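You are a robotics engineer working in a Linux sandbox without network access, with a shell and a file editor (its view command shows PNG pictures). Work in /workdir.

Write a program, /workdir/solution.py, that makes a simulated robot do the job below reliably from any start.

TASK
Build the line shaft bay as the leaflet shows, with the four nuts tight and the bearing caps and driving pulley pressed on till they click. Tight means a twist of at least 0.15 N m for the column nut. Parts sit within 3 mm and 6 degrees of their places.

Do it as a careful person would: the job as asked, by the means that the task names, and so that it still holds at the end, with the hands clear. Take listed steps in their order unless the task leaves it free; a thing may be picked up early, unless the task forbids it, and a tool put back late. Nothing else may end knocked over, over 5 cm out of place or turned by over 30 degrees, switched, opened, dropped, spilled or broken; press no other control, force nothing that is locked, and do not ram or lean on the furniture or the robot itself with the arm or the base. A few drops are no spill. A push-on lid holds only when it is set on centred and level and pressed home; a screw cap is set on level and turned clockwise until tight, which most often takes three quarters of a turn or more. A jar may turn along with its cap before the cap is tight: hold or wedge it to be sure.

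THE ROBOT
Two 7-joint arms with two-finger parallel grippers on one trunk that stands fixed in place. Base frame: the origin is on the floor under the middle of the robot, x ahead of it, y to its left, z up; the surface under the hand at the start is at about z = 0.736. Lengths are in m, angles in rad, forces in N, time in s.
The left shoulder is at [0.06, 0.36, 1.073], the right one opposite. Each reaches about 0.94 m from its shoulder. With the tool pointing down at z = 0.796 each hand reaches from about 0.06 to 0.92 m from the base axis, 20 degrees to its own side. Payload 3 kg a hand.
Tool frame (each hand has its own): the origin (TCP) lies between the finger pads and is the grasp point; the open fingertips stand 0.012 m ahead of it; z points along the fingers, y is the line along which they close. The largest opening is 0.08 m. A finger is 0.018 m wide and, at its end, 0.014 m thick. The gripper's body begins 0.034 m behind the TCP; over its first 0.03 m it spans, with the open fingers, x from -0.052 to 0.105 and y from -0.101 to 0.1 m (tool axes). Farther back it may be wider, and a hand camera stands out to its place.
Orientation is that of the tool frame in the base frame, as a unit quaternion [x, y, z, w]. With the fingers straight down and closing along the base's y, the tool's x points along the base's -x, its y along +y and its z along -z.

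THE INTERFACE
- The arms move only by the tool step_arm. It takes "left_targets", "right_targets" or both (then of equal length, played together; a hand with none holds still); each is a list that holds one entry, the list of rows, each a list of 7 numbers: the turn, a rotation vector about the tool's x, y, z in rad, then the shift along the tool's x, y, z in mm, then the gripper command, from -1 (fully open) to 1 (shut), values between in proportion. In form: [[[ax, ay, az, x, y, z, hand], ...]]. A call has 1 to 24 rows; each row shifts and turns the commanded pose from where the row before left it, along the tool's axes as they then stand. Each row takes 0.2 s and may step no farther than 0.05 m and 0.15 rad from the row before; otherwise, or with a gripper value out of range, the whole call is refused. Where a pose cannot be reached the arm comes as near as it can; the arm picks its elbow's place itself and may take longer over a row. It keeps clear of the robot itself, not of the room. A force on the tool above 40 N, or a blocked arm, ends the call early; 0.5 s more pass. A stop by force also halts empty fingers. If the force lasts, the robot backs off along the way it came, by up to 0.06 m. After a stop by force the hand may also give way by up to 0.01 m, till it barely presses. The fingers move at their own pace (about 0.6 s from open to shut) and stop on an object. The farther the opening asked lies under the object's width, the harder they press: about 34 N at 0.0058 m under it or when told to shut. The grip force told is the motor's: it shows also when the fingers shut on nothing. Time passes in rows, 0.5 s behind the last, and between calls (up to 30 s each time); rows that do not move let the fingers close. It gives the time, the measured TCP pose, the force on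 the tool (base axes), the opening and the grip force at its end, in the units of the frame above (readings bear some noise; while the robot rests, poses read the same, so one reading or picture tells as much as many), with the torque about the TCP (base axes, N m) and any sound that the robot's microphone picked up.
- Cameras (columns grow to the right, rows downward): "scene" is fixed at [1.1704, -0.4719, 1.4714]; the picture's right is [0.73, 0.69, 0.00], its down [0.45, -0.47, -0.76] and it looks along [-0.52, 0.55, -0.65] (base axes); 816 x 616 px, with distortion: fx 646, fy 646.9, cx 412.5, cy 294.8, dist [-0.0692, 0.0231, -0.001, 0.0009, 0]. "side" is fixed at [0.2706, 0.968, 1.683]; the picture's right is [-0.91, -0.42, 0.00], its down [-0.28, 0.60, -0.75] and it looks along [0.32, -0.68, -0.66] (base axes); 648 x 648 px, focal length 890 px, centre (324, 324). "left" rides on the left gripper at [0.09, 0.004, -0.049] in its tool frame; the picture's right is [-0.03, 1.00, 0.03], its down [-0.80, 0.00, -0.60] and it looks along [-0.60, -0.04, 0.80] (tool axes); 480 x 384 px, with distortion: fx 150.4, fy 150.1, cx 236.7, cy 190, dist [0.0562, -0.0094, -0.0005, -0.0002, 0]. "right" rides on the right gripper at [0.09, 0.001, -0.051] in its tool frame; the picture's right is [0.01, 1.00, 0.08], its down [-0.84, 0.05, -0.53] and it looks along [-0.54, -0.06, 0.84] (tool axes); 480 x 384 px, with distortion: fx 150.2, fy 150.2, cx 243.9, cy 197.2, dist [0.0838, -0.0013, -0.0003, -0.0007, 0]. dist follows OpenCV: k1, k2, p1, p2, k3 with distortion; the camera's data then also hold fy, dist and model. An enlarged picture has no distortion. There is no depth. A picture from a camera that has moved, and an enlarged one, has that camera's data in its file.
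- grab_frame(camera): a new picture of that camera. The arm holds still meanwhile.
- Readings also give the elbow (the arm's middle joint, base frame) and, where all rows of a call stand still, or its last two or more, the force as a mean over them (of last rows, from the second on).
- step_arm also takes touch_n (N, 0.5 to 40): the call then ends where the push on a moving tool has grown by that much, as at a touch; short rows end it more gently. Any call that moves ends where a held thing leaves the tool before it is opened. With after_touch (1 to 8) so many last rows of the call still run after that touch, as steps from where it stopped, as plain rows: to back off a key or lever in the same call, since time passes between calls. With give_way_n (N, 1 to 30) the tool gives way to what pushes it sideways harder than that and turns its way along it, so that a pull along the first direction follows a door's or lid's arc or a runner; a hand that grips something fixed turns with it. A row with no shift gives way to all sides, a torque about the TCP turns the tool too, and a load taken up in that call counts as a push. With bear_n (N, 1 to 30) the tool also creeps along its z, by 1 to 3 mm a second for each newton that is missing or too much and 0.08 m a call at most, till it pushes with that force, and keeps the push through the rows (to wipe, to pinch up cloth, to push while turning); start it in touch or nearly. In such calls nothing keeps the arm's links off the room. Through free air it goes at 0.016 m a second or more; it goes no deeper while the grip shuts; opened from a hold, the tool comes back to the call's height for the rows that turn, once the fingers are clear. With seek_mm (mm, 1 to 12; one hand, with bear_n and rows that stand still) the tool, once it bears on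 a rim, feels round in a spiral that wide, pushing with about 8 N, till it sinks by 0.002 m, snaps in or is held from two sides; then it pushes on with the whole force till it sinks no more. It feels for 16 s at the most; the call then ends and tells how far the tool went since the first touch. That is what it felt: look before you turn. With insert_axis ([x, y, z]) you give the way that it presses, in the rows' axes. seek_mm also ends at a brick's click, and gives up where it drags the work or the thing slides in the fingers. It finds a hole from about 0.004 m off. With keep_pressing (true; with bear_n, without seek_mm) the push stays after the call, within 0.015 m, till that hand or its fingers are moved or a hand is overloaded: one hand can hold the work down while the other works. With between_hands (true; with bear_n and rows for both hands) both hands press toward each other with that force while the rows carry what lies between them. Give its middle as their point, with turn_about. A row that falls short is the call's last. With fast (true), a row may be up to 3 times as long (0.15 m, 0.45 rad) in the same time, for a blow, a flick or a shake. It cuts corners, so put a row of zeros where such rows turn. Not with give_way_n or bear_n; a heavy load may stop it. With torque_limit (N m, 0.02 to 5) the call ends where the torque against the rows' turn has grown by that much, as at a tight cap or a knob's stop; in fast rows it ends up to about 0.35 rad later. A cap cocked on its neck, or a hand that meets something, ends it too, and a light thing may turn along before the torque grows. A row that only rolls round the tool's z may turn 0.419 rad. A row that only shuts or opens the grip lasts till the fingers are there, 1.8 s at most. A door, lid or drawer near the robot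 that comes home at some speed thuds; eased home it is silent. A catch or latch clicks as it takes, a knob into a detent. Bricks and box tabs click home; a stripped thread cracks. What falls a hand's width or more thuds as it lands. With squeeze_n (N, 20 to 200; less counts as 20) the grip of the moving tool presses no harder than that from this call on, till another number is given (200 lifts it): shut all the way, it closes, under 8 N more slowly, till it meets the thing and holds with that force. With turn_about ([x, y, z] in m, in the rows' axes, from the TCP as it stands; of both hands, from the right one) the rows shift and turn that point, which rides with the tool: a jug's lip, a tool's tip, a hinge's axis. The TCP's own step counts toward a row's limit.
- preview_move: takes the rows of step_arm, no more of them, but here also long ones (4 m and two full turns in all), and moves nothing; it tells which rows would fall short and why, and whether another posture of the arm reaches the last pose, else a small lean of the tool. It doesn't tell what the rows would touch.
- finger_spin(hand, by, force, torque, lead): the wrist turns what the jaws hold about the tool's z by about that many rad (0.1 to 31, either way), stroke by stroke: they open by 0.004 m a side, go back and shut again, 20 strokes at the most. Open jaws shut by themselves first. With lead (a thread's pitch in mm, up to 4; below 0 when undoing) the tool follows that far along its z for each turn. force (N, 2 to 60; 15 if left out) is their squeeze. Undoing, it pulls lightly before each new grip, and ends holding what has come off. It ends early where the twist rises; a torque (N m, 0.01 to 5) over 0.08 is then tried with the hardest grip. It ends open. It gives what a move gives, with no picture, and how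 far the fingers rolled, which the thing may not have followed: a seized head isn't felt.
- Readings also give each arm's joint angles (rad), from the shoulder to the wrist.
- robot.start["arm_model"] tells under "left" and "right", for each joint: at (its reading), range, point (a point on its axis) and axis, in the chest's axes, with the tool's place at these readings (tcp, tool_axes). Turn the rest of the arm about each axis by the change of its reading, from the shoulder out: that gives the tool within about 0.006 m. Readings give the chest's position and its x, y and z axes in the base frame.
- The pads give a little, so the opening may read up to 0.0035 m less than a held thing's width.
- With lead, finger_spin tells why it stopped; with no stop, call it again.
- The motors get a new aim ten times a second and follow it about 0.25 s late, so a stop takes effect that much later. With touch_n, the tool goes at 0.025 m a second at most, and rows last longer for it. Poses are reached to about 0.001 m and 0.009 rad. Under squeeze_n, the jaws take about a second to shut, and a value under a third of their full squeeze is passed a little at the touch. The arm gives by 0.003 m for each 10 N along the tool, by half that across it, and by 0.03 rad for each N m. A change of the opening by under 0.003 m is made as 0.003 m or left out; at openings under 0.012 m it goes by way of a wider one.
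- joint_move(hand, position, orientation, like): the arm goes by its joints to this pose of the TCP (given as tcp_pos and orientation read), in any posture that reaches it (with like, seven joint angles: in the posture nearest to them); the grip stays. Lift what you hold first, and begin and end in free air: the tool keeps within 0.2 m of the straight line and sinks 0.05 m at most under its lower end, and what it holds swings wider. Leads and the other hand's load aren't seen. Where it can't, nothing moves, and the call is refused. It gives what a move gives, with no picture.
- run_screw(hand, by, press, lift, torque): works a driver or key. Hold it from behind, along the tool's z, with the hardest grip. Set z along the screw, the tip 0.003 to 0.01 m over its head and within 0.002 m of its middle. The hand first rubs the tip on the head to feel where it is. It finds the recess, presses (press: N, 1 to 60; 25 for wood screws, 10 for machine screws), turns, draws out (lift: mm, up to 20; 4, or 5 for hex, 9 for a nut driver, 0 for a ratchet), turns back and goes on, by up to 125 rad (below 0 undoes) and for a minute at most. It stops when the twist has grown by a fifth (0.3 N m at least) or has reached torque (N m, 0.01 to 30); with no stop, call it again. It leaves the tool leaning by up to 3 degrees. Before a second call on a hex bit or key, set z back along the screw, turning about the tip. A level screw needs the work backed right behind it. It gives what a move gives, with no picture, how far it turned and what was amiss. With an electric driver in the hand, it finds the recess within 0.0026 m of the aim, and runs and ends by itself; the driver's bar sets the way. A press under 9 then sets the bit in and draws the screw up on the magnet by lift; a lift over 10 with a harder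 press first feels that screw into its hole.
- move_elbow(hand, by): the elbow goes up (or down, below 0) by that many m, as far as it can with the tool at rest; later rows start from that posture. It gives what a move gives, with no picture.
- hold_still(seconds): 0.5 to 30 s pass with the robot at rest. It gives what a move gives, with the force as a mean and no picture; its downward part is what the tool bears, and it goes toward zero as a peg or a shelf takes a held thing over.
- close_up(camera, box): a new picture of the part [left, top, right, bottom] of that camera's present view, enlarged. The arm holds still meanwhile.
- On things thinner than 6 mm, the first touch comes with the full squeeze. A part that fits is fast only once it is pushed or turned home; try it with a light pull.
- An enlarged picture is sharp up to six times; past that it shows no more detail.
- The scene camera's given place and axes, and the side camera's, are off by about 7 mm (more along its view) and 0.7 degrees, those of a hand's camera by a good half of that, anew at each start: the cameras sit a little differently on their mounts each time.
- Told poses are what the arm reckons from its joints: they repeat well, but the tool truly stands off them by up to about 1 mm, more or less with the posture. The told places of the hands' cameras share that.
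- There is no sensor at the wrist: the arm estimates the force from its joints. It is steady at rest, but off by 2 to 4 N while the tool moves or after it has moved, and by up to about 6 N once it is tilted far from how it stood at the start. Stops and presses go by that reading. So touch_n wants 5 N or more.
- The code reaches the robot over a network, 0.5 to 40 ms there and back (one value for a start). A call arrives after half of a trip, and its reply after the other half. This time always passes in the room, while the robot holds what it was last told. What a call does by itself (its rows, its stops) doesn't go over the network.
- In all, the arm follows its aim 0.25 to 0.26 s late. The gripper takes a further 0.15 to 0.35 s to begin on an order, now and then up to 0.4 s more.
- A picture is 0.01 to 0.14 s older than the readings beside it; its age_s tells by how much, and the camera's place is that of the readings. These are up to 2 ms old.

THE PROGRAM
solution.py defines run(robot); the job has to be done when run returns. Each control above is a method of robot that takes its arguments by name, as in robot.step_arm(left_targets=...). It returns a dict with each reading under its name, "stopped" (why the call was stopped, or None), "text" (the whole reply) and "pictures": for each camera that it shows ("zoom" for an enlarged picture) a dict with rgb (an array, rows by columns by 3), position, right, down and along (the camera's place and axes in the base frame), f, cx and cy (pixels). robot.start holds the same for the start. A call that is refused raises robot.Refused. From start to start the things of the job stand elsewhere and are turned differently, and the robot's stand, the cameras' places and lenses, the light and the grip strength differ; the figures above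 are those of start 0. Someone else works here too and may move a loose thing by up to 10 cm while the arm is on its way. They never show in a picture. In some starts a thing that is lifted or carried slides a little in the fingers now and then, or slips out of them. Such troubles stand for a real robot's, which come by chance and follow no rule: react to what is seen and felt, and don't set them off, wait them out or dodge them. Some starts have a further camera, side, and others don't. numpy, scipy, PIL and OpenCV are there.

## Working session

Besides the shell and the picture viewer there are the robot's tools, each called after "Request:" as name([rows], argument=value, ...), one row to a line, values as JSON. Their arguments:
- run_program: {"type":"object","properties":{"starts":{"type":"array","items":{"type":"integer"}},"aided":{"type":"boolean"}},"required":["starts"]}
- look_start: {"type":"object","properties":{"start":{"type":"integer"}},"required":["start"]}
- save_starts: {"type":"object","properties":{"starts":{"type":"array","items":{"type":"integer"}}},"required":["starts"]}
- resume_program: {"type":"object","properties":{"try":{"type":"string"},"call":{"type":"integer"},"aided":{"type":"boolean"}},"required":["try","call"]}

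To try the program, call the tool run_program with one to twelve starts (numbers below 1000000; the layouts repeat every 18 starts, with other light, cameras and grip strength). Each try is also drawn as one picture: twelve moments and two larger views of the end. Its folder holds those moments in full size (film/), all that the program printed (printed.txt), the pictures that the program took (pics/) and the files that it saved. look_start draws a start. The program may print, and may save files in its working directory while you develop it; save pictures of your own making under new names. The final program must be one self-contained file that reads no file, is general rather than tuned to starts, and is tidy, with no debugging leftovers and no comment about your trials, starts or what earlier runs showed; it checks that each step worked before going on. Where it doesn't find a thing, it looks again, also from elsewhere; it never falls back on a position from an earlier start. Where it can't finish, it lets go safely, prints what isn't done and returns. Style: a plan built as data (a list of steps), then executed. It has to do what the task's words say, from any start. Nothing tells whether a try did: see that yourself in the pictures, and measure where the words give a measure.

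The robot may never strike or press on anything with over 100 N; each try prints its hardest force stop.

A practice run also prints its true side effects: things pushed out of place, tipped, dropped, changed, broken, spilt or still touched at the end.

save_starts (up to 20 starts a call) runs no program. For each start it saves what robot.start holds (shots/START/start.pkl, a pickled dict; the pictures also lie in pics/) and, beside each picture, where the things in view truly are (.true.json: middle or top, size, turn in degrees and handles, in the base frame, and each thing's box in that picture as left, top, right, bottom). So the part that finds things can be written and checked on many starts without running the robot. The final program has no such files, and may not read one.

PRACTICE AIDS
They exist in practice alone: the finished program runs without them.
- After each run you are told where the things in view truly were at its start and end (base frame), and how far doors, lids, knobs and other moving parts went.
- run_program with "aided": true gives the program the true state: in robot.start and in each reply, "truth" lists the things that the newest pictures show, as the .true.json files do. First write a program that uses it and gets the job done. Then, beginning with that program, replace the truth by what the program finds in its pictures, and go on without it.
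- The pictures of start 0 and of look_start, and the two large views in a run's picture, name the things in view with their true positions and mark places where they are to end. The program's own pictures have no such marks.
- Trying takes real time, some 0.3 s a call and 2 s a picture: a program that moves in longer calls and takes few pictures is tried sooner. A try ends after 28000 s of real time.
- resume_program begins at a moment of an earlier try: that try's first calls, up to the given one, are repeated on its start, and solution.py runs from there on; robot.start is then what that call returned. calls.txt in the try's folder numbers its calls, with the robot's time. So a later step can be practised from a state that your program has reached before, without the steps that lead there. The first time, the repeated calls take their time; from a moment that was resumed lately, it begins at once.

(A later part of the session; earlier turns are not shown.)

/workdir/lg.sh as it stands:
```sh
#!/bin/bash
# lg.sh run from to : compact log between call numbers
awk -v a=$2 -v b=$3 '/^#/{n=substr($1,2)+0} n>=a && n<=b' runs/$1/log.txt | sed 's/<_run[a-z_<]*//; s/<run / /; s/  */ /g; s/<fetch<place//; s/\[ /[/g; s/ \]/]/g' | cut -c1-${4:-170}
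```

Request:
run_program(starts=[18,39,23,10,11,30,13,32,34,17])

```text
start 18: the program ran to its end; ended at 1595 s after 1091 calls; force stops 0; side effects: none; picture: runs/032_start18/film.png
truly, at the start (base frame, m): bay floor middle [0.762, 0.062, 0.751], turned -100.0 degrees; bay column middle [0.836, 0.271, 0.803], turned -100.0 degrees; bay column middle [0.782, 0.262, 0.803], turned -70.0 degrees; bay column middle [0.881, -0.091, 0.803], turned -92.0 degrees; bay column middle [0.948, -0.145, 0.803], turned -110.0 degrees; bay girder middle [0.559, 0.366, 0.747], turned -62.0 degrees; shaft bearing middle [0.718, 0.281, 0.75], turned -74.0 degrees; bay girder middle [0.73, 0.429, 0.747], turned -83.0 degrees; shaft bearing middle [0.789, 0.357, 0.75], turned -91.0 degrees; line shaft middle [0.778, -0.219, 0.769], turned 177.0 degrees; column nut middle [0.624, 0.053, 0.744], turned -99.0 degrees; column nut middle [0.56, 0.06, 0.744], turned -108.0 degrees; column nut middle [0.619, -0.016, 0.744], turned -107.0 degrees; column nut middle [0.692, -0.099, 0.744], turned -88.0 degrees; bearing cap middle [0.623, 0.279, 0.748], turned -67.0 degrees; bearing cap middle [0.564, 0.32, 0.748], turned -56.0 degrees
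truly, at the end (base frame, m): bay floor middle [0.762, 0.062, 0.751], turned -100.0 degrees; bay column middle [0.803, -0.022, 0.823], turned -101.0 degrees; bay column middle [0.83, 0.126, 0.823], turned -100.0 degrees; bay column middle [0.722, 0.145, 0.823], turned -12.0 degrees; bay column middle [0.695, -0.002, 0.823], turned 78.0 degrees; bay girder middle [0.749, -0.012, 0.872], turned 81.0 degrees; shaft bearing middle [0.776, 0.136, 0.891], turned -100.0 degrees; bay girder middle [0.776, 0.136, 0.872], turned -99.0 degrees; shaft bearing middle [0.749, -0.012, 0.891], turned -100.0 degrees; line shaft middle [0.76, 0.048, 0.894], turned 170.0 degrees; column nut middle [0.83, 0.126, 0.885], turned -115.0 degrees; column nut middle [0.722, 0.145, 0.885], turned -127.0 degrees; column nut middle [0.803, -0.022, 0.885], turned -124.0 degrees; column nut middle [0.695, -0.002, 0.885], turned 179.0 degrees; bearing cap middle [0.776, 0.136, 0.911], turned -100.0 degrees; bearing cap middle [0.749, -0.012, 0.911], turned -100.0 degrees
135 making room: the nut slipped out of the fingers
284 near right column: the column slipped out of the fingers
calls 1091 real 1697

start 39: the program ran to its end; ended at 1593 s after 1207 calls; force stops 0; side effects: none; picture: runs/032_start39/film.png
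truly, at the start (base frame, m): bay floor middle [0.779, -0.114, 0.763], turned -100.0 degrees; bay column middle [0.85, 0.066, 0.815], turned -90.0 degrees; bay column middle [0.869, 0.137, 0.815], turned -67.0 degrees; bay column middle [0.88, -0.298, 0.815], turned -139.0 degrees; bay column middle [0.826, -0.414, 0.815], turned -102.0 degrees; bay girder middle [0.693, 0.229, 0.76], turned -93.0 degrees; shaft bearing middle [0.737, 0.087, 0.763], turned -67.0 degrees; bay girder middle [0.761, 0.369, 0.76], turned -91.0 degrees; shaft bearing middle [0.643, 0.08, 0.763], turned -63.0 degrees; line shaft middle [0.728, -0.445, 0.781], turned -162.0 degrees; column nut middle [0.589, -0.085, 0.756], turned -92.0 degrees; column nut middle [0.635, 0.028, 0.756], turned -124.0 degrees; column nut middle [0.619, -0.146, 0.756], turned -97.0 degrees; column nut middle [0.602, -0.267, 0.756], turned -87.0 degrees; bearing cap middle [0.799, 0.134, 0.76], turned -74.0 degrees; bearing cap middle [0.631, 0.136, 0.76], turned -95.0 degrees
truly, at the end (base frame, m): bay floor middle [0.779, -0.114, 0.763], turned -100.0 degrees; bay column middle [0.738, -0.03, 0.835], turned -102.0 degrees; bay column middle [0.712, -0.178, 0.835], turned -102.0 degrees; bay column middle [0.846, -0.049, 0.835], turned 169.0 degrees; bay column middle [0.82, -0.197, 0.835], turned -101.0 degrees; bay girder middle [0.793, -0.04, 0.885], turned -99.0 degrees; shaft bearing middle [0.765, -0.188, 0.904], turned 80.0 degrees; bay girder middle [0.766, -0.188, 0.885], turned 81.0 degrees; shaft bearing middle [0.793, -0.04, 0.904], turned -100.0 degrees; line shaft middle [0.777, -0.125, 0.906], turned 169.0 degrees; column nut middle [0.846, -0.049, 0.897], turned -132.0 degrees; column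 nut middle [0.738, -0.03, 0.897], turned 180.0 degrees; column nut middle [0.712, -0.179, 0.897], turned -77.0 degrees; column nut middle [0.82, -0.197, 0.897], turned -96.0 degrees; bearing cap middle [0.765, -0.188, 0.924], turned 80.0 degrees; bearing cap middle [0.793, -0.04, 0.924], turned -100.0 degrees
calls 1207 real 1757

start 23: the program ran to its end; ended at 1457 s after 1090 calls; force stops 0; side effects: none; picture: runs/032_start23/film.png
truly, at the start (base frame, m): bay floor middle [0.769, -0.215, 0.764], turned -97.0 degrees; bay column middle [0.75, -0.044, 0.816], turned -109.0 degrees; bay column middle [0.84, 0.028, 0.816], turned -116.0 degrees; bay column middle [0.817, -0.412, 0.816], turned -117.0 degrees; bay column middle [0.775, -0.447, 0.816], turned -74.0 degrees; bay girder middle [0.759, 0.156, 0.76], turned -99.0 degrees; shaft bearing middle [0.647, -0.002, 0.764], turned -93.0 degrees; bay girder middle [0.769, 0.224, 0.76], turned -99.0 degrees; shaft bearing middle [0.798, 0.1, 0.764], turned -89.0 degrees; line shaft middle [0.66, -0.471, 0.782], turned 177.0 degrees; column nut middle [0.559, -0.12, 0.757], turned -131.0 degrees; column nut middle [0.641, -0.112, 0.757], turned -116.0 degrees; column nut middle [0.635, -0.205, 0.757], turned -150.0 degrees; column nut middle [0.53, -0.169, 0.757], turned -80.0 degrees; bearing cap middle [0.629, 0.082, 0.761], turned -77.0 degrees; bearing cap middle [0.715, 0.01, 0.761], turned -103.0 degrees
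truly, at the end (base frame, m): bay floor middle [0.769, -0.215, 0.764], turned -97.0 degrees; bay column middle [0.833, -0.147, 0.836], turned 172.0 degrees; bay column middle [0.706, -0.283, 0.836], turned -98.0 degrees; bay column middle [0.724, -0.134, 0.836], turned -8.0 degrees; bay column middle [0.814, -0.296, 0.836], turned -98.0 degrees; bay girder middle [0.779, -0.141, 0.885], turned 83.0 degrees; shaft bearing middle [0.779, -0.141, 0.905], turned -97.0 degrees; bay girder middle [0.76, -0.289, 0.885], turned 84.0 degrees; shaft bearing middle [0.761, -0.289, 0.905], turned 84.0 degrees; line shaft middle [0.768, -0.228, 0.907], turned 173.0 degrees; column nut middle [0.814, -0.296, 0.898], turned -177.0 degrees; column nut middle [0.833, -0.147, 0.898], turned -117.0 degrees; column nut middle [0.706, -0.283, 0.898], turned 178.0 degrees; column nut middle [0.724, -0.134, 0.898], turned -111.0 degrees; bearing cap middle [0.761, -0.289, 0.924], turned -97.0 degrees; bearing cap middle [0.779, -0.141, 0.924], turned -97.0 degrees
calls 1090 real 1615

start 10: the program ran to its end; ended at 1498 s after 1098 calls; force stops 0; side effects: none; picture: runs/032_start10/film.png
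truly, at the start (base frame, m): bay floor middle [0.738, -0.098, 0.755], turned -89.0 degrees; bay column middle [0.839, 0.057, 0.807], turned -114.0 degrees; bay column middle [0.803, 0.108, 0.807], turned -116.0 degrees; bay column middle [0.846, -0.269, 0.807], turned -66.0 degrees; bay column middle [0.928, -0.373, 0.807], turned -53.0 degrees; bay girder middle [0.802, 0.229, 0.751], turned -86.0 degrees; shaft bearing middle [0.674, 0.07, 0.755], turned -110.0 degrees; bay girder middle [0.814, 0.361, 0.751], turned -138.0 degrees; shaft bearing middle [0.84, 0.164, 0.755], turned -52.0 degrees; line shaft middle [0.695, -0.36, 0.773], turned 165.0 degrees; column nut middle [0.581, -0.059, 0.748], turned -74.0 degrees; column nut middle [0.579, 0.041, 0.748], turned -130.0 degrees; column nut middle [0.554, -0.155, 0.748], turned -134.0 degrees; column nut middle [0.565, -0.259, 0.748], turned -74.0 degrees; bearing cap middle [0.756, 0.141, 0.752], turned -96.0 degrees; bearing cap middle [0.648, 0.117, 0.752], turned -87.0 degrees
truly, at the end (base frame, m): bay floor middle [0.738, -0.098, 0.755], turned -89.0 degrees; bay column middle [0.682, -0.024, 0.827], turned -91.0 degrees; bay column middle [0.794, -0.172, 0.827], turned 90.0 degrees; bay column middle [0.792, -0.022, 0.827], turned -90.0 degrees; bay column middle [0.684, -0.174, 0.827], turned -91.0 degrees; bay girder middle [0.737, -0.023, 0.876], turned -88.0 degrees; shaft bearing middle [0.737, -0.023, 0.896], turned -89.0 degrees; bay girder middle [0.74, -0.173, 0.876], turned 92.0 degrees; shaft bearing middle [0.74, -0.173, 0.896], turned 91.0 degrees; line shaft middle [0.739, -0.111, 0.898], turned -179.0 degrees; column nut middle [0.792, -0.022, 0.889], turned -94.0 degrees;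 column nut middle [0.682, -0.024, 0.889], turned -161.0 degrees; column nut middle [0.794, -0.172, 0.889], turned -165.0 degrees; column nut middle [0.684, -0.174, 0.889], turned -91.0 degrees; bearing cap middle [0.74, -0.173, 0.916], turned 90.0 degrees; bearing cap middle [0.737, -0.023, 0.916], turned -90.0 degrees
345 right girder: the girder slipped out of the fingers
calls 1098 real 1652

start 11: the program ran to its end; ended at 1459 s after 1092 calls; force stops 0; side effects: none; picture: runs/032_start11/film.png
truly, at the start (base frame, m): bay floor middle [0.745, -0.092, 0.758], turned -73.0 degrees; bay column middle [0.824, 0.066, 0.81], turned -79.0 degrees; bay column middle [0.833, 0.13, 0.81], turned -97.0 degrees; bay column middle [0.869, -0.349, 0.81], turned -96.0 degrees; bay column middle [0.836, -0.42, 0.81], turned -57.0 degrees; bay girder middle [0.823, 0.187, 0.754], turned -93.0 degrees; shaft bearing middle [0.677, 0.052, 0.757], turned -66.0 degrees; bay girder middle [0.817, 0.3, 0.754], turned -109.0 degrees; shaft bearing middle [0.693, 0.136, 0.757], turned -105.0 degrees; line shaft middle [0.715, -0.445, 0.775], turned 154.0 degrees; column nut middle [0.549, -0.089, 0.751], turned -73.0 degrees; column nut middle [0.574, 0.026, 0.751], turned -64.0 degrees; column nut middle [0.564, -0.201, 0.751], turned -85.0 degrees; column nut middle [0.539, -0.254, 0.751], turned -83.0 degrees; bearing cap middle [0.756, 0.133, 0.755], turned -123.0 degrees; bearing cap middle [0.636, 0.15, 0.755], turned -55.0 degrees
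truly, at the end (base frame, m): bay floor middle [0.745, -0.092, 0.758], turned -73.0 degrees; bay column middle [0.715, -0.181, 0.83], turned -74.0 degrees; bay column middle [0.671, -0.036, 0.83], turned -165.0 degrees; bay column middle [0.819, -0.149, 0.83], turned -73.0 degrees; bay column middle [0.776, -0.004, 0.83], turned -74.0 degrees; bay girder middle [0.768, -0.166, 0.879], turned 108.0 degrees; shaft bearing middle [0.769, -0.167, 0.899], turned 108.0 degrees; bay girder middle [0.723, -0.021, 0.879], turned -72.0 degrees; shaft bearing middle [0.723, -0.02, 0.898], turned -72.0 degrees; line shaft middle [0.75, -0.109, 0.901], turned -162.0 degrees; column nut middle [0.671, -0.036, 0.892], turned -88.0 degrees; column nut middle [0.776, -0.004, 0.892], turned -75.0 degrees; column nut middle [0.82, -0.151, 0.892], turned -98.0 degrees; column nut middle [0.716, -0.183, 0.892], turned -124.0 degrees; bearing cap middle [0.769, -0.168, 0.918], turned 108.0 degrees; bearing cap middle [0.723, -0.02, 0.918], turned -73.0 degrees
calls 1092 real 1662

start 30: the program ran to its end; ended at 2337 s after 1653 calls; force stops 0; side effects: none; picture: runs/032_start30/film.png
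truly, at the start (base frame, m): bay floor middle [0.802, 0.139, 0.764], turned -94.0 degrees; bay column middle [0.793, 0.332, 0.816], turned -47.0 degrees; bay column middle [0.788, 0.447, 0.816], turned -79.0 degrees; bay column middle [0.869, -0.055, 0.816], turned -80.0 degrees; bay column middle [0.935, -0.113, 0.816], turned -102.0 degrees; bay girder middle [0.7, 0.475, 0.761], turned -62.0 degrees; shaft bearing middle [0.627, 0.359, 0.764], turned -71.0 degrees; bay girder middle [0.58, 0.614, 0.761], turned -86.0 degrees; shaft bearing middle [0.575, 0.282, 0.764], turned 101.0 degrees; line shaft middle [0.811, -0.175, 0.782], turned -173.0 degrees; column nut middle [0.657, 0.158, 0.757], turned -63.0 degrees; column nut middle [0.6, 0.247, 0.757], turned -97.0 degrees; column nut middle [0.567, 0.114, 0.757], turned -110.0 degrees; column nut middle [0.754, -0.031, 0.757], turned -35.0 degrees; bearing cap middle [0.644, 0.198, 0.761], turned -78.0 degrees; bearing cap middle [0.733, 0.399, 0.761], turned 98.0 degrees
truly, at the end (base frame, m): bay floor middle [0.802, 0.139, 0.764], turned -94.0 degrees; bay column middle [0.862, 0.211, 0.836], turned -5.0 degrees; bay column middle [0.852, 0.061, 0.836], turned -95.0 degrees; bay column middle [0.753, 0.218, 0.836], turned -6.0 degrees; bay column middle [0.742, 0.068, 0.836], turned -96.0 degrees; bay girder middle [0.808, 0.214, 0.886], turned -93.0 degrees; shaft bearing middle [0.808, 0.214, 0.905], turned -93.0 degrees; bay girder middle [0.797, 0.064, 0.886], turned -93.0 degrees; shaft bearing middle [0.798, 0.064, 0.905], turned 86.0 degrees; line shaft middle [0.821, 0.126, 0.904], turned -171.0 degrees; column nut middle [0.862, 0.211, 0.898], turned -67.0 degrees; column nut middle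 [0.753, 0.218, 0.898], turned -123.0 degrees; column nut middle [0.742, 0.068, 0.898], turned -132.0 degrees; column nut middle [0.852, 0.061, 0.898], turned 48.0 degrees; bearing cap middle [0.644, 0.198, 0.761], turned -78.0 degrees; bearing cap middle [0.733, 0.399, 0.761], turned 98.0 degrees
903 line shaft: the shaft is not in its seat
1092 line shaft: a shaft is not to be seen
1278 line shaft: a shaft is not to be seen
1463 line shaft: a shaft is not to be seen
1651 line shaft: a shaft is not to be seen
1651 FAILED 14
calls 1653 real 2103

start 13: the program ran to its end; ended at 380 s after 337 calls; force stops 0; side effects: none; picture: runs/032_start13/film.png
truly, at the start (base frame, m): bay floor middle [0.75, -0.132, 0.754], turned -79.0 degrees; bay column middle [0.784, 0.083, 0.805], turned -104.0 degrees; bay column middle [0.917, 0.078, 0.805], turned -88.0 degrees; bay column middle [0.895, -0.272, 0.805], turned -71.0 degrees; bay column middle [0.851, -0.385, 0.805], turned -95.0 degrees; bay girder middle [0.709, 0.2, 0.75], turned -101.0 degrees; shaft bearing middle [0.691, 0.09, 0.753], turned -80.0 degrees; bay girder middle [0.664, 0.286, 0.75], turned -84.0 degrees; shaft bearing middle [0.859, 0.199, 0.753], turned -73.0 degrees; line shaft middle [0.672, -0.419, 0.771], turned -170.0 degrees; column nut middle [0.547, -0.09, 0.747], turned -132.0 degrees; column nut middle [0.634, 0.04, 0.747], turned -121.0 degrees; column nut middle [0.588, -0.127, 0.747], turned -116.0 degrees; column nut middle [0.614, -0.217, 0.747], turned -128.0 degrees; bearing cap middle [0.562, -0.014, 0.75], turned -99.0 degrees; bearing cap middle [0.571, 0.103, 0.75], turned -91.0 degrees
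truly, at the end (base frame, m): bay floor middle [0.75, -0.132, 0.754], turned -79.0 degrees; bay column middle [0.682, -0.068, 0.825], turned -169.0 degrees; bay column middle [0.71, -0.216, 0.826], turned -79.0 degrees; bay column middle [0.818, -0.195, 0.826], turned -79.0 degrees; bay column middle [0.79, -0.048, 0.825], turned -80.0 degrees; bay girder middle [0.709, 0.136, 0.75], turned -98.0 degrees; shaft bearing middle [0.691, 0.09, 0.753], turned -80.0 degrees; bay girder middle [0.736, -0.058, 0.875], turned -79.0 degrees; shaft bearing middle [0.859, 0.199, 0.753], turned -73.0 degrees; line shaft middle [0.672, -0.419, 0.771], turned -170.0 degrees; column nut middle [0.547, -0.09, 0.747], turned -132.0 degrees; column nut middle [0.634, 0.04, 0.747], turned -121.0 degrees; column nut middle [0.588, -0.127, 0.747], turned -116.0 degrees; column nut middle [0.614, -0.217, 0.747], turned -128.0 degrees; bearing cap middle [0.562, -0.014, 0.75], turned -99.0 degrees; bearing cap middle [0.571, 0.103, 0.75], turned -91.0 degrees
286 left girder: the girder is not where it was
332 right girder: no hand can bring a girder to its place
333 right girder: no hand can bring a girder to its place
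334 right girder: no hand can bring a girder to its place
334 right girder: no hand can bring a girder to its place
334 right girder: no hand can bring a girder to its place
334 FAILED 7
calls 337 real 363

start 32: the program ran to its end; ended at 2070 s after 1412 calls; force stops 0; side effects: none; picture: runs/032_start32/film.png
truly, at the start (base frame, m): bay floor middle [0.759, -0.131, 0.756], turned -94.0 degrees; bay column middle [0.888, 0.051, 0.808], turned -119.0 degrees; bay column middle [0.932, 0.147, 0.808], turned -147.0 degrees; bay column middle [0.842, -0.382, 0.808], turned -73.0 degrees; bay column middle [0.867, -0.465, 0.808], turned -59.0 degrees; bay girder middle [0.731, 0.226, 0.752], turned -99.0 degrees; shaft bearing middle [0.632, 0.055, 0.755], turned 89.0 degrees; bay girder middle [0.815, 0.31, 0.752], turned -75.0 degrees; shaft bearing middle [0.62, 0.108, 0.755], turned -100.0 degrees; line shaft middle [0.692, -0.404, 0.774], turned 146.0 degrees; column nut middle [0.596, -0.03, 0.749], turned -113.0 degrees; column nut middle [0.597, -0.098, 0.749], turned -96.0 degrees; column nut middle [0.603, -0.175, 0.749], turned -61.0 degrees; column nut middle [0.56, -0.181, 0.749], turned -88.0 degrees; bearing cap middle [0.832, 0.137, 0.753], turned 112.0 degrees; bearing cap middle [0.787, 0.102, 0.753], turned -81.0 degrees
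truly, at the end (base frame, m): bay floor middle [0.759, -0.131, 0.756], turned -94.0 degrees; bay column middle [0.71, -0.053, 0.828], turned 175.0 degrees; bay column middle [0.699, -0.202, 0.828], turned 176.0 degrees; bay column middle [0.819, -0.06, 0.828], turned -95.0 degrees; bay column middle [0.809, -0.21, 0.828], turned -96.0 degrees; bay girder middle [0.766, -0.057, 0.877], turned -93.0 degrees; shaft bearing middle [0.632, 0.055, 0.755], turned 89.0 degrees; bay girder middle [0.755, -0.207, 0.877], turned 86.0 degrees; shaft bearing middle [0.62, 0.108, 0.755], turned -100.0 degrees; line shaft middle [0.692, -0.404, 0.774], turned 146.0 degrees; column nut middle [0.71, -0.053, 0.89], turned -120.0 degrees; column nut middle [0.819, -0.06, 0.89], turned -130.0 degrees; column nut middle [0.703, -0.199, 0.897], turned -36.0 degrees; column nut middle [0.809, -0.21, 0.89], turned -127.0 degrees; bearing cap middle [0.832, 0.137, 0.753], turned 112.0 degrees; bearing cap middle [0.787, 0.102, 0.753], turned -81.0 degrees
509 far right nut: the nut does not go into its seat
730 near right nut: the nut is not in its seat
884 near right nut: the nut is not where it was
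943 near right nut: the nut is not where it was
1170 near right nut: a nut is not to be seen
1410 near right nut: a nut is not to be seen
1410 FAILED 11
calls 1412 real 2280

start 34: the program ran to its end; ended at 1384 s after 1068 calls; force stops 1, the hardest at 40 N; side effects: none; picture: runs/032_start34/film.png
truly, at the start (base frame, m): bay floor middle [0.719, -0.096, 0.764], turned -93.0 degrees; bay column middle [0.861, 0.118, 0.816], turned -135.0 degrees; bay column middle [0.857, 0.185, 0.816], turned -134.0 degrees; bay column middle [0.759, -0.298, 0.816], turned -106.0 degrees; bay column middle [0.891, -0.348, 0.816], turned -110.0 degrees; bay girder middle [0.767, 0.234, 0.76], turned -86.0 degrees; shaft bearing middle [0.695, 0.097, 0.763], turned -72.0 degrees; bay girder middle [0.768, 0.341, 0.76], turned -116.0 degrees; shaft bearing middle [0.573, 0.078, 0.763], turned 75.0 degrees; line shaft middle [0.699, -0.441, 0.781], turned 141.0 degrees; column nut middle [0.562, -0.069, 0.757], turned -131.0 degrees; column nut middle [0.564, 0.018, 0.757], turned -59.0 degrees; column nut middle [0.646, -0.253, 0.757], turned -109.0 degrees; column nut middle [0.586, -0.253, 0.757], turned -110.0 degrees; bearing cap middle [0.632, 0.088, 0.761], turned -82.0 degrees; bearing cap middle [0.679, 0.185, 0.761], turned 113.0 degrees
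truly, at the end (base frame, m): bay floor middle [0.719, -0.096, 0.764], turned -93.0 degrees; bay column middle [0.661, -0.169, 0.836], turned 176.0 degrees; bay column middle [0.668, -0.019, 0.836], turned 177.0 degrees; bay column middle [0.778, -0.024, 0.836], turned -4.0 degrees; bay column middle [0.771, -0.174, 0.836], turned -94.0 degrees; bay girder middle [0.723, -0.021, 0.885], turned -91.0 degrees; shaft bearing middle [0.723, -0.021, 0.904], turned -93.0 degrees; bay girder middle [0.716, -0.172, 0.885], turned 88.0 degrees; shaft bearing middle [0.716, -0.172, 0.904], turned 87.0 degrees; line shaft middle [0.719, -0.108, 0.906], turned 177.0 degrees; column nut middle [0.778, -0.024, 0.898], turned -150.0 degrees; column nut middle [0.668, -0.019, 0.898], turned -77.0 degrees; column nut middle [0.661, -0.169, 0.898], turned -173.0 degrees; column nut middle [0.771, -0.174, 0.898], turned -145.0 degrees; bearing cap middle [0.723, -0.021, 0.924], turned -93.0 degrees; bearing cap middle [0.716, -0.172, 0.924], turned 87.0 degrees
763 right cap: the cap is not where it was
787 right cap: the cap slipped out of the fingers
calls 1068 real 1553

start 17: the program ran to its end; ended at 826 s after 636 calls; force stops 0; side effects: none; picture: runs/032_start17/film.png
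truly, at the start (base frame, m): bay floor middle [0.717, -0.168, 0.752], turned -90.0 degrees; bay column middle [0.808, 0.046, 0.804], turned -91.0 degrees; bay column middle [0.899, -0.025, 0.804], turned -82.0 degrees; bay column middle [0.826, -0.387, 0.804], turned -102.0 degrees; bay column middle [0.887, -0.434, 0.804], turned -69.0 degrees; bay girder middle [0.736, 0.17, 0.748], turned -88.0 degrees; shaft bearing middle [0.747, 0.105, 0.752], turned -126.0 degrees; bay girder middle [0.763, 0.224, 0.748], turned -95.0 degrees; shaft bearing middle [0.565, 0.068, 0.752], turned -71.0 degrees; line shaft middle [0.697, -0.425, 0.77], turned -178.0 degrees; column nut middle [0.584, -0.15, 0.745], turned -63.0 degrees; column nut middle [0.555, -0.027, 0.745], turned -67.0 degrees; column nut middle [0.559, -0.213, 0.745], turned -122.0 degrees; column nut middle [0.527, -0.246, 0.745], turned -74.0 degrees; bearing cap middle [0.696, 0.043, 0.749], turned -72.0 degrees; bearing cap middle [0.625, 0.074, 0.749], turned -123.0 degrees
truly, at the end (base frame, m): 
470 far right nut: the nut slipped out of the fingers
602 near left nut: the nut does not go into its seat
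626 near left nut: the nut slipped out of the fingers
634 near left nut: no hand can bring a nut to its place
634 near left nut: no hand can bring a nut to its place
634 near left nut: no hand can bring a nut to its place
634 FAILED 10
calls 636 real 909
```

```bash
cd /workdir; ./lg.sh 032_start32 455 510 200 | grep -v "hold\|go<" | cut -c1-200
```

```text
#458 t614 step r take<take<fetch p[562.4 -180.3 835.7] F[0.9 0.5 -0.1] M-0.03 g46.0/0 
 fit148 @460 sight<take<take NUT met 0.78 len 81 x [0.13 0.02 -0.02 0. 0. 0.]
#461 t616 step r take<take<fetch p[558.7 -181.2 790.3] F[-1.1 1.7 -0.2] M-0.09 g46.0/0 
 fit149 @463 sight<take<take NUT met 0.76 len 168 x [0.21 0.27 -0.52 0. 0. 0.]
#464 t618 step r arrive<take<take p[560.5 -181.2 754.7] F[-0.1 0.5 0.1] M-0.06 g46.0/0 
#465 t620 step r grasp<take<take p[560.6 -181.3 754.6] F[-0.3 0.6 -0.1] M-0.05 g22.8/36 
#466 t621 step r grasp<take<take p[560.2 -181.3 779.3] F[1. 0.9 -1.7] M-0.15 g22.8/36 
 fit150 @468 sight_held<grasp<take NUT met 0.71 len 66 x [-0.02 -0.07 -0.31 0. -0.28 -0.]
 fit151 @472 sight_floor<line_up<place DECK met 0.77 len 680 x [-0.02 0.32 0. 0. 0. 0.03]
 fit152 @473 sight_seat<line_up<place COLUMN met 0.63 len 209 x [-1.04 0.06 -0.28 0. 0. 0.]
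 fit153 @473 sight_seat<line_up<place STUD met 0.83 len 68 x [0.43 -0.58 0. 0. 0. 0.]
#474 t629 step r line_up<place<screw_on p[808.5 -210.3 918.8] F[1.1 0.9 0.1] M-0.27 g22.8/36 
 fit154 @476 sight_held<line_up<place NUT met 0.64 len 66 x [-0.15 0.11 -0.2 -0.02 -0.11 0.]
 fit155 @476 sight_held<line_up<place NUT met 0.78 len 67 x [1.13 -0.01 -0.4 -0.03 0.62 0.]
 fit156 @476 sight_held<line_up<place NUT met 0.78 len 67 x [1.16 -0. -0.45 -0.03 -0.76 0.]
 fit157 @476 sight_held<line_up<place NUT met 0.75 len 67 x [-0.02 0.07 -0.1 -0.02 0.59 0.02]
 fit158 @477 sight_seat<line_up<place COLUMN met 0.62 len 444 x [-1.02 -0.08 0.03 0. 0. 0.]
 fit159 @477 sight_seat<line_up<place STUD met 0.81 len 134 x [0.44 -0.59 0. 0. 0. 0.]
#478 t631 step r arrive<line_up<place p[810.7 -209.3 909.5] F[-0.2 -0.3 -0.3] M-0.19 g22.8/36 
#479 t632 step r place<screw_on {'touch_n': 7} p[811.4 -209.2 908.6] F[0.3 -0.3 0.] M-0.13 g22.8/36 stopped in row 4 (right hand): the force on the tool changed by as much as was asked; the commanded 
#480 t634 step r place<screw_on {'bear_n': 12.0} p[811.8 -208.9 908.4] F[0.2 -0.3 11.3] M-0.09 g22.8/36 
#481 t634 step r place<screw_on p[811.2 -209.5 908.3] F[1.5 0.5 3.2] M-0.06 g22.8/37 
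 fit160 @485 sight_floor<line_up<place DECK met 0.81 len 643 x [0.03 0.21 0. 0. 0. 0.05]
 fit161 @486 sight_seat<line_up<place COLUMN met 0.69 len 212 x [-0.83 0.83 -0.2 0. 0. 0.]
 fit162 @486 sight_seat<line_up<place STUD met 0.82 len 67 x [-0.14 -0.38 0. 0. 0. 0.]
#487 t638 step r line_up<place<screw_on p[811.4 -208.5 917.2] F[-1.2 -0.3 -0.9] M-0.16 g22.8/36 
 fit163 @489 sight_held<line_up<place NUT met 0.71 len 70 x [0.35 -0.02 0.55 0.01 0.18 -0.]
 fit164 @490 sight_seat<line_up<place COLUMN met 0.64 len 448 x [-0.89 0.89 -0.56 0. 0. 0.]
 fit165 @490 sight_seat<line_up<place STUD met 0.79 len 132 x [0.06 -0.41 0. 0. 0. 0.]
#491 t640 step r arrive<line_up<place p[811.2 -209.1 909.7] F[-0.9 -0.1 -1.7] M-0.04 g22.8/36 
#492 t642 step r place<screw_on {'touch_n': 7} p[811.9 -208.4 908.4] F[-0.5 0.3 -1.4] M-0.05 g22.8/36 stopped in row 4 (right hand): the force on the tool changed by as much as was asked; the commande
#493 t643 step r place<screw_on {'bear_n': 12.0} p[812.6 -208.4 907.8] F[-1.6 0.4 11.4] M-0.02 g22.8/36 
#494 t660 step r place<screw_on {'bear_n': 12.0, 'seek_mm': 2} p[812.6 -207.3 907.8] F[-0.1 -1.2 8.5] M-0.17 g22.8/36 the right tool went since the first touch: [0.0001, 0.0009, 0.0001]
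#495 t661 step r place<screw_on p[810.7 -208.9 908.2] F[0. 0.5 3.5] M-0.19 g22.8/36 
 fit166 @499 sight_floor<line_up<place DECK met 0.80 len 650 x [-0.03 0.37 0. 0. 0. 0.06]
 fit167 @500 sight_seat<line_up<place COLUMN met 0.80 len 212 x [-0.41 -0.01 0.09 0. 0. 0.]
 fit168 @500 sight_seat<line_up<place STUD met 0.82 len 68 x [0.27 0.02 0. 0. 0. 0.]
#501 t665 step r line_up<place<screw_on p[811.3 -209.4 918.9] F[-0.2 1. -0.9] M-0.11 g22.8/36 
 fit169 @503 sight_held<line_up<place NUT met 0.60 len 70 x [-0.57 0. -0.16 -0.01 0.27 0.]
 fit170 @503 sight_held<line_up<place NUT met 0.81 len 72 x [1.26 -0.07 -0.83 0. 0.62 -0.02]
 fit171 @503 sight_held<line_up<place NUT met 0.81 len 72 x [-0.35 -0.06 -0.04 0.03 -0.76 -0.04]
 fit172 @503 sight_held<line_up<place NUT met 0.78 len 72 x [1.22 -0.07 -0.84 -0.01 2.01 -0.02]
 fit173 @504 sight_seat<line_up<place COLUMN met 0.75 len 435 x [-0.49 0.89 -0.71 0. 0. 0.]
 fit174 @504 sight_seat<line_up<place STUD met 0.81 len 132 x [0.06 0.06 0. 0. 0. 0.]
#505 t667 step r arrive<line_up<place p[812.4 -209.1 909.3] F[-0.7 1.3 -1.2] M-0.01 g22.8/36 
#506 t668 step r place<screw_on {'touch_n': 7} p[812.1 -208.4 908.2] F[-1.3 1.3 -0.2] M-0.07 g22.8/36 stopped in row 4 (right hand): the force on the tool changed by as much as was asked; the commande
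#507 t670 step r place<screw_on {'bear_n': 12.0} p[812.5 -208.2 907.9] F[-2.1 1.5 11.3] M-0.09 g22.8/36 
#508 t686 step r place<screw_on {'bear_n': 12.0, 'seek_mm': 3} p[812.6 -211.5 908.1] F[1.3 2.1 7.3] M-0.21 g22.8/36 the right tool went since the first touch: [-0.0002, -0.0031, 0.0003]
#509 t687 step r place<screw_on p[810.7 -209.3 908.] F[0.2 0.5 3.] M-0.20 g22.8/36 
!! far right nut: the nut does not go into its seat
```

```bash
cd /workdir && python3 - <<'E'
import cv2,numpy as np
r='runs/032_start32/'
ims=[cv2.imread(r+f'raw/{n}.jpg') for n in (468,476,503)]+[cv2.imread(r+f'ov/{n}.jpg') for n in (150,155,170)]+[cv2.imread(r+f'ov/{n}.jpg') for n in (154,153)]+[cv2.imread(r+'ov/159.jpg')[:,480:]]
print([i.shape for i in ims])
cv2.imwrite('v/a.png',np.vstack([np.hstack(ims[i:i+3]) for i in (0,3,6)]))
E
```

```text
[(384, 480, 3), (384, 480, 3), (384, 480, 3), (384, 480, 3), (384, 480, 3), (384, 480, 3), (384, 480, 3), (384, 480, 3), (384, 480, 3)]
```

View /workdir/v/a.png

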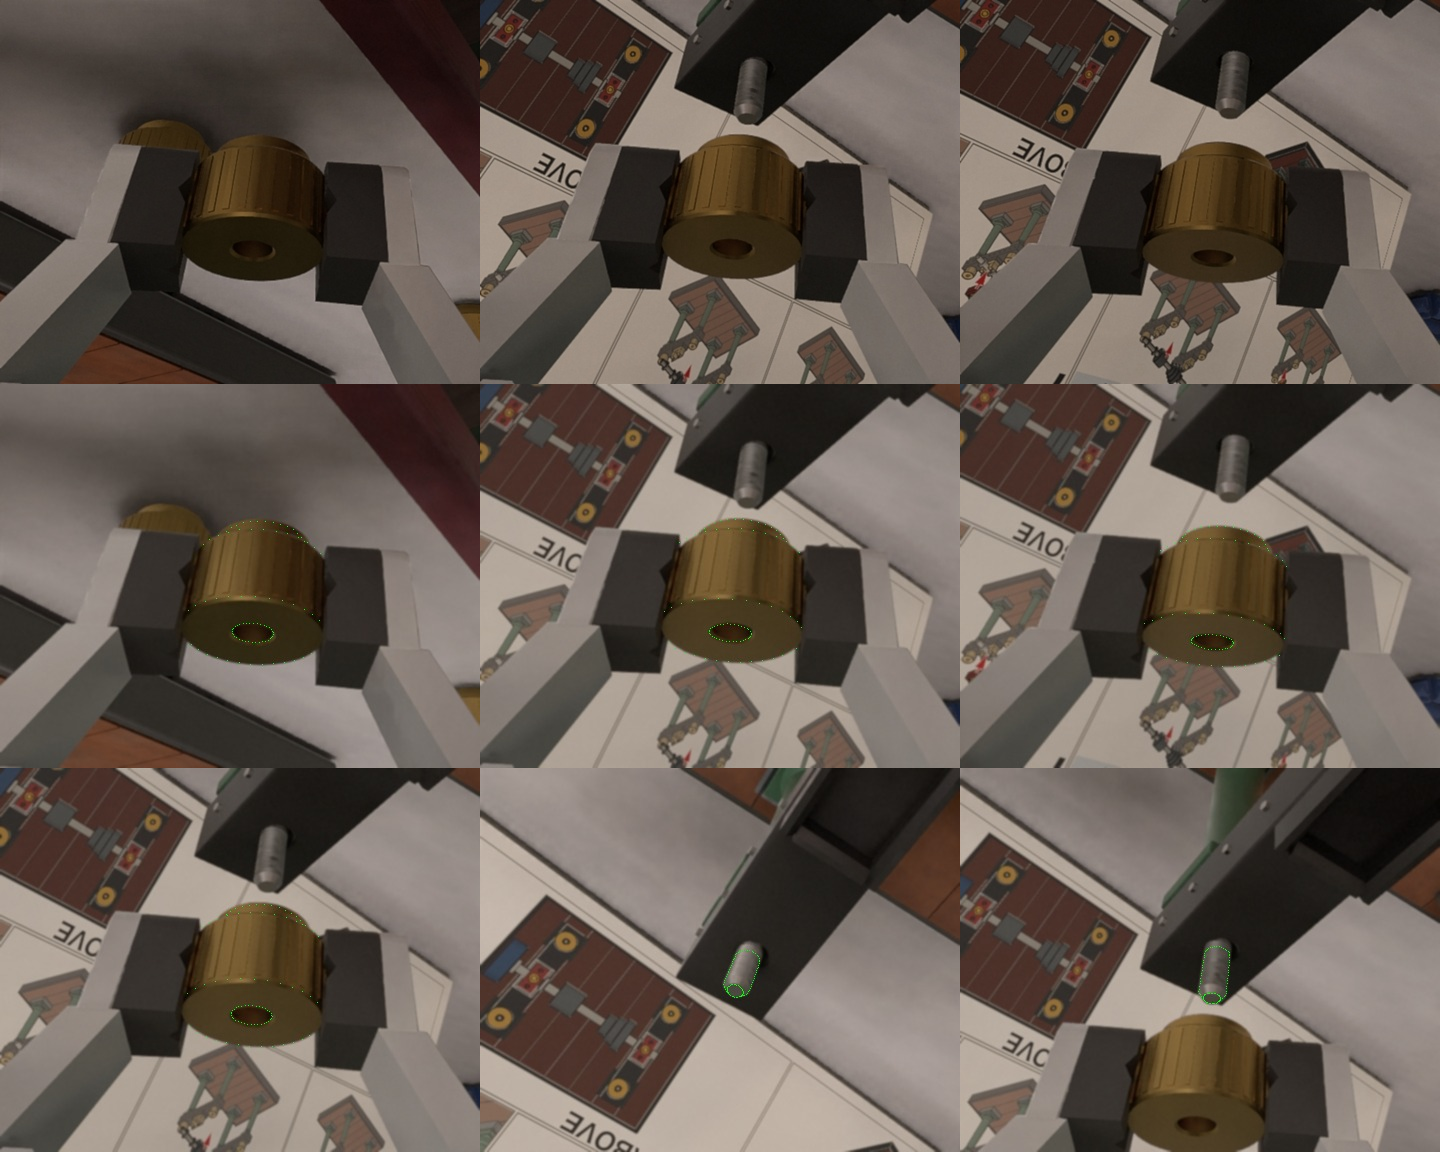

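```bash
cd /workdir && ./lg.sh 032_start32 690 731 150 | grep -v "hold\|go<\|sight_floor" | cut -c1-150; echo; ./lg.sh 032_start17 438 470 150 | grep -v "hold\|go<\|sight_floor" | cut -c1-150
```

```text
#690 t1018 step r grasp<take<take p[602.3 -175.9 754.7] F[0.1 0.5 0.6] M-0.05 g23.2/36 
#691 t1019 step r grasp<take<take p[601.9 -175.4 779.6] F[-0.1 -1.5 -0.2] M-0.26 g23.2/37 
 fit225 @693 sight_held<grasp<take NUT met 0.64 len 69 x [-0.02 -0. -0.06 0. -0.26 0.]
 fit226 @693 sight_held<grasp<take NUT met 0.74 len 69 x [0.5 0.01 -0.26 0.02 -0.23 0.]
 fit227 @693 sight_held<grasp<take NUT met 0.75 len 71 x [0.65 0.04 -0.44 -0. 0.31 0.01]
 fit228 @693 sight_held<grasp<take NUT met 0.72 len 69 x [0.64 0.03 -0.31 -0.01 1.05 0.01]
 fit230 @698 sight_seat<line_up<place COLUMN met 0.50 len 430 x [0.6 1.28 -0.45 0. 0. 0.]
 fit231 @698 sight_seat<line_up<place STUD met 0.82 len 68 x [-0.78 0.89 0. 0. 0. 0.]
#699 t1026 step r line_up<place<screw_on p[701.8 -200.2 917.3] F[0.4 0.9 0.5] M0.09 g23.2/36 
 fit232 @701 sight_held<line_up<place NUT met 0.67 len 69 x [-0.05 -0.01 0.3 -0.01 0.32 -0.]
 fit233 @702 sight_seat<line_up<place COLUMN met 0.47 len 746 x [0.53 1.21 -0.52 0. 0. 0.]
 fit234 @702 sight_seat<line_up<place STUD met 0.78 len 132 x [-0.57 0.84 0. 0. 0. 0.]
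#703 t1028 step r arrive<line_up<place p[701. -199.9 909.3] F[0.9 0.6 -0.5] M-0.09 g23.2/36 
#704 t1030 step r place<screw_on {'touch_n': 7} p[700.8 -199.6 908.4] F[0.5 -0.6 -0.1] M-0.13 g23.2/36 stopped in row 4 (right hand): the force on the
#705 t1031 step r place<screw_on {'bear_n': 12.0} p[702.1 -199.4 907.4] F[0. 0.2 9.7] M-0.08 g23.2/36 
#706 t1032 step r place<screw_on p[700.1 -201.5 906.2] F[0.6 0.5 -1.] M-0.11 g23.2/36 
 fit236 @711 sight_seat<line_up<place COLUMN met 0.46 len 428 x [0.59 1.13 -0.32 0. 0. 0.]
 fit237 @711 sight_seat<line_up<place STUD met 0.83 len 68 x [-0.8 1. 0. 0. 0. 0.]
#712 t1036 step r line_up<place<screw_on p[701.1 -199.5 917.5] F[0.1 0.5 0.] M0.00 g23.2/36 
 fit238 @714 sight_held<line_up<place NUT met 0.35 len 69 x [0.19 -0.04 0.26 0.01 0.05 -0.]
 fit239 @714 sight_held<line_up<place NUT met 0.79 len 73 x [0.79 -0.09 -0.54 0.02 0.85 -0.03]
 fit240 @714 sight_held<line_up<place NUT met 0.80 len 74 x [0.84 -0.12 -0.53 0.02 -0.57 -0.04]
 fit241 @714 sight_held<line_up<place NUT met 0.81 len 75 x [-0.75 -0.15 0.21 -0.03 -1.91 -0.07]
 fit242 @715 sight_seat<line_up<place COLUMN met 0.46 len 751 x [0.41 1.42 -0.96 0. 0. 0.]
 fit243 @715 sight_seat<line_up<place STUD met 0.80 len 133 x [-0.35 1.09 0. 0. 0. 0.]
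#716 t1038 step r arrive<line_up<place p[701.9 -199.6 908.9] F[-0.4 0.4 0.7] M0.01 g23.2/36 
#717 t1039 step r place<screw_on {'touch_n': 7} p[701.9 -199.7 908.1] F[-0.4 0.6 0.1] M0.04 g23.2/36 stopped in row 3 (right hand): the force on the t
#718 t1041 step r place<screw_on {'bear_n': 12.0} p[702.3 -199.5 908.] F[-1.3 0.1 10.5] M0.05 g23.2/36 
#719 t1054 step r place<screw_on {'bear_n': 12.0, 'seek_mm': 2} p[703.2 -198.3 900.6] F[-0.1 1.3 0.7] M0.09 g22.8/36 the right tool went since the fir
#720 t1055 step r release<place<screw_on p[703.2 -198.2 900.6] F[0. 1.7 1.1] M0.09 g30.8/0 
#721 t1056 step r release<place<screw_on p[703.3 -198.6 945.3] F[-0.6 0.3 -0.3] M-0.09 g30.8/0 
 fit244 @723 inspect<place<screw_on NUT met 0.35 len 88 x [0.2 -0.02 2.23 0.08 0.15 0.]
 fit245 @727 inspect<place<screw_on NUT met 0.27 len 81 x [-0.06 0.16 -0.97 -0.22 0.11 -0.]
 fit246 @730 inspect<place<screw_on NUT met 0.22 len 81 x [0.02 -0.05 -0.5 0.07 0.04 0.]
!! near right nut: the nut is not in its seat

#438 t504 step r screw_on p[772. -92.3 895.1] F[-1.5 -2.3 0.1] M0.18 g23.0/27 
#439 t509 step r screw_on p[772.7 -92.1 897.4] F[-0.4 -1.6 0.7] M-0.11 g32.8/0 
#440 t509 step r try_twist<screw_on p[772.7 -91.3 897.6] F[0.3 -1. -0.1] M-0.07 g32.8/0 
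#441 t512 step r try_twist<screw_on p[773. -91.4 896.7] F[0.6 -0.6 -0.4] M0.33 g22.7/27 
#442 t513 step r try_twist<screw_on p[773. -91.4 896.8] F[0.2 -0.1 -0.4] M0.04 g32.8/0 
#443 t514 step r try_twist<screw_on p[772.1 -91.4 896.8] F[-0.6 -0.8 -0.1] M0.04 g32.8/0 
#444 t517 step r try_twist<screw_on p[772.6 -91.9 896.9] F[-1.4 -0.1 -0.3] M0.22 g23.0/27 
#445 t518 step r try_twist<screw_on p[772.4 -92. 896.7] F[-1.5 0. -0.8] M-0.03 g33.1/0 
#446 t518 step r try_twist<screw_on p[772.6 -92.1 897.] F[-1. 0. -0.1] M-0.10 g33.1/0 
#447 t521 step r try_twist<screw_on p[772.7 -91.7 897.] F[-1. -0.2 0.3] M0.07 g23.4/27 
#448 t522 step r try_twist<screw_on p[772.7 -91.7 897.] F[-1.3 0.2 0.3] M-0.10 g33.1/0 
#449 t523 step r try_twist<screw_on p[772.7 -91.9 896.9] F[-1.1 -0.7 2.7] M-0.11 g33.1/0 
#450 t525 step r try_twist<screw_on p[772.9 -91.8 897.] F[0.8 -0.2 -0.1] M0.07 g23.0/27 
#451 t526 step r try_twist<screw_on p[773.3 -91.9 897.2] F[0.7 -0.2 -0.1] M-0.04 g33.1/0 
#452 t528 step r try_twist<screw_on p[772.6 -91.3 897.2] F[1.4 -0.1 -0.4] M-0.03 g33.1/0 
#453 t528 step r screw_on p[772.5 -91.9 926.4] F[-0.4 -0.4 -0.3] M0.05 g33.1/0 
 fit166 @455 locate<screw_on NUT met 0.87 len 80 x [0.76 -0.89 -0.16 0. 0. 0.]
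 fit167 @455 locate<screw_on NUT met 0.87 len 80 x [0.6 -1. 1.65 0. 0. 0.]
 fit168 @455 locate<screw_on NUT met 0.87 len 80 x [0.43 -1.1 3.44 0. 0. 0.]
 fit169 @455 locate<screw_on NUT met 0.32 len 62 x [0.9 0.26 -1.09 0. 0. 0.]
 fit170 @455 locate<screw_on NUT met 0.90 len 80 x [0.95 -0.78 -1.95 0. 0. 0.]
 fit171 @455 locate<screw_on NUT met 0.34 len 81 x [0.58 -0.86 -0.08 0. 0. 0.]
== saved 9 call 455 real 539
===== 9 far right nut
 TAKE nut 0 right w24 cost5 [526. -245. 752.] yaw30 tilt0 roll-16 bend[14. 0.] slack311 -> [772. -240. 899.] yaw30 tilt0 roll-21 bend[56. 0.] slack85
#459 t538 step r take<take<fetch p[525.9 -244.2 832.5] F[0.1 -0.5 1.7] M0.02 g46.1/0 
 fit172 @461 sight<take<take NUT met 0.82 len 81 x [0.19 0.35 -0.11 0. 0. 0.]
#462 t540 step r take<take<fetch p[525.9 -244.1 786.9] F[0.2 -0.4 -0.8] M0.16 g46.1/0 
 fit173 @464 sight<take<take NUT met 0.84 len 162 x [0.33 0.2 -0.68 0. 0. 0.]
#465 t543 step r arrive<take<take p[526.5 -243.8 752.1] F[0.3 -1.8 1.] M-0.18 g46.1/0 
#466 t544 step r grasp<take<take p[526.3 -244.3 751.9] F[0.7 -1.1 0.6] M-0.10 g23.0/27 
#467 t546 step r grasp<take<take p[526.1 -244.5 776.8] F[0.2 -0.8 0.1] M-0.03 g23.0/27 
 fit174 @469 sight_held<grasp<take NUT met 0.68 len 66 x [-0.1 -0.11 -0.11 0.02 -0.32 0.]
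!! far right nut: the nut slipped out of the fingers
```

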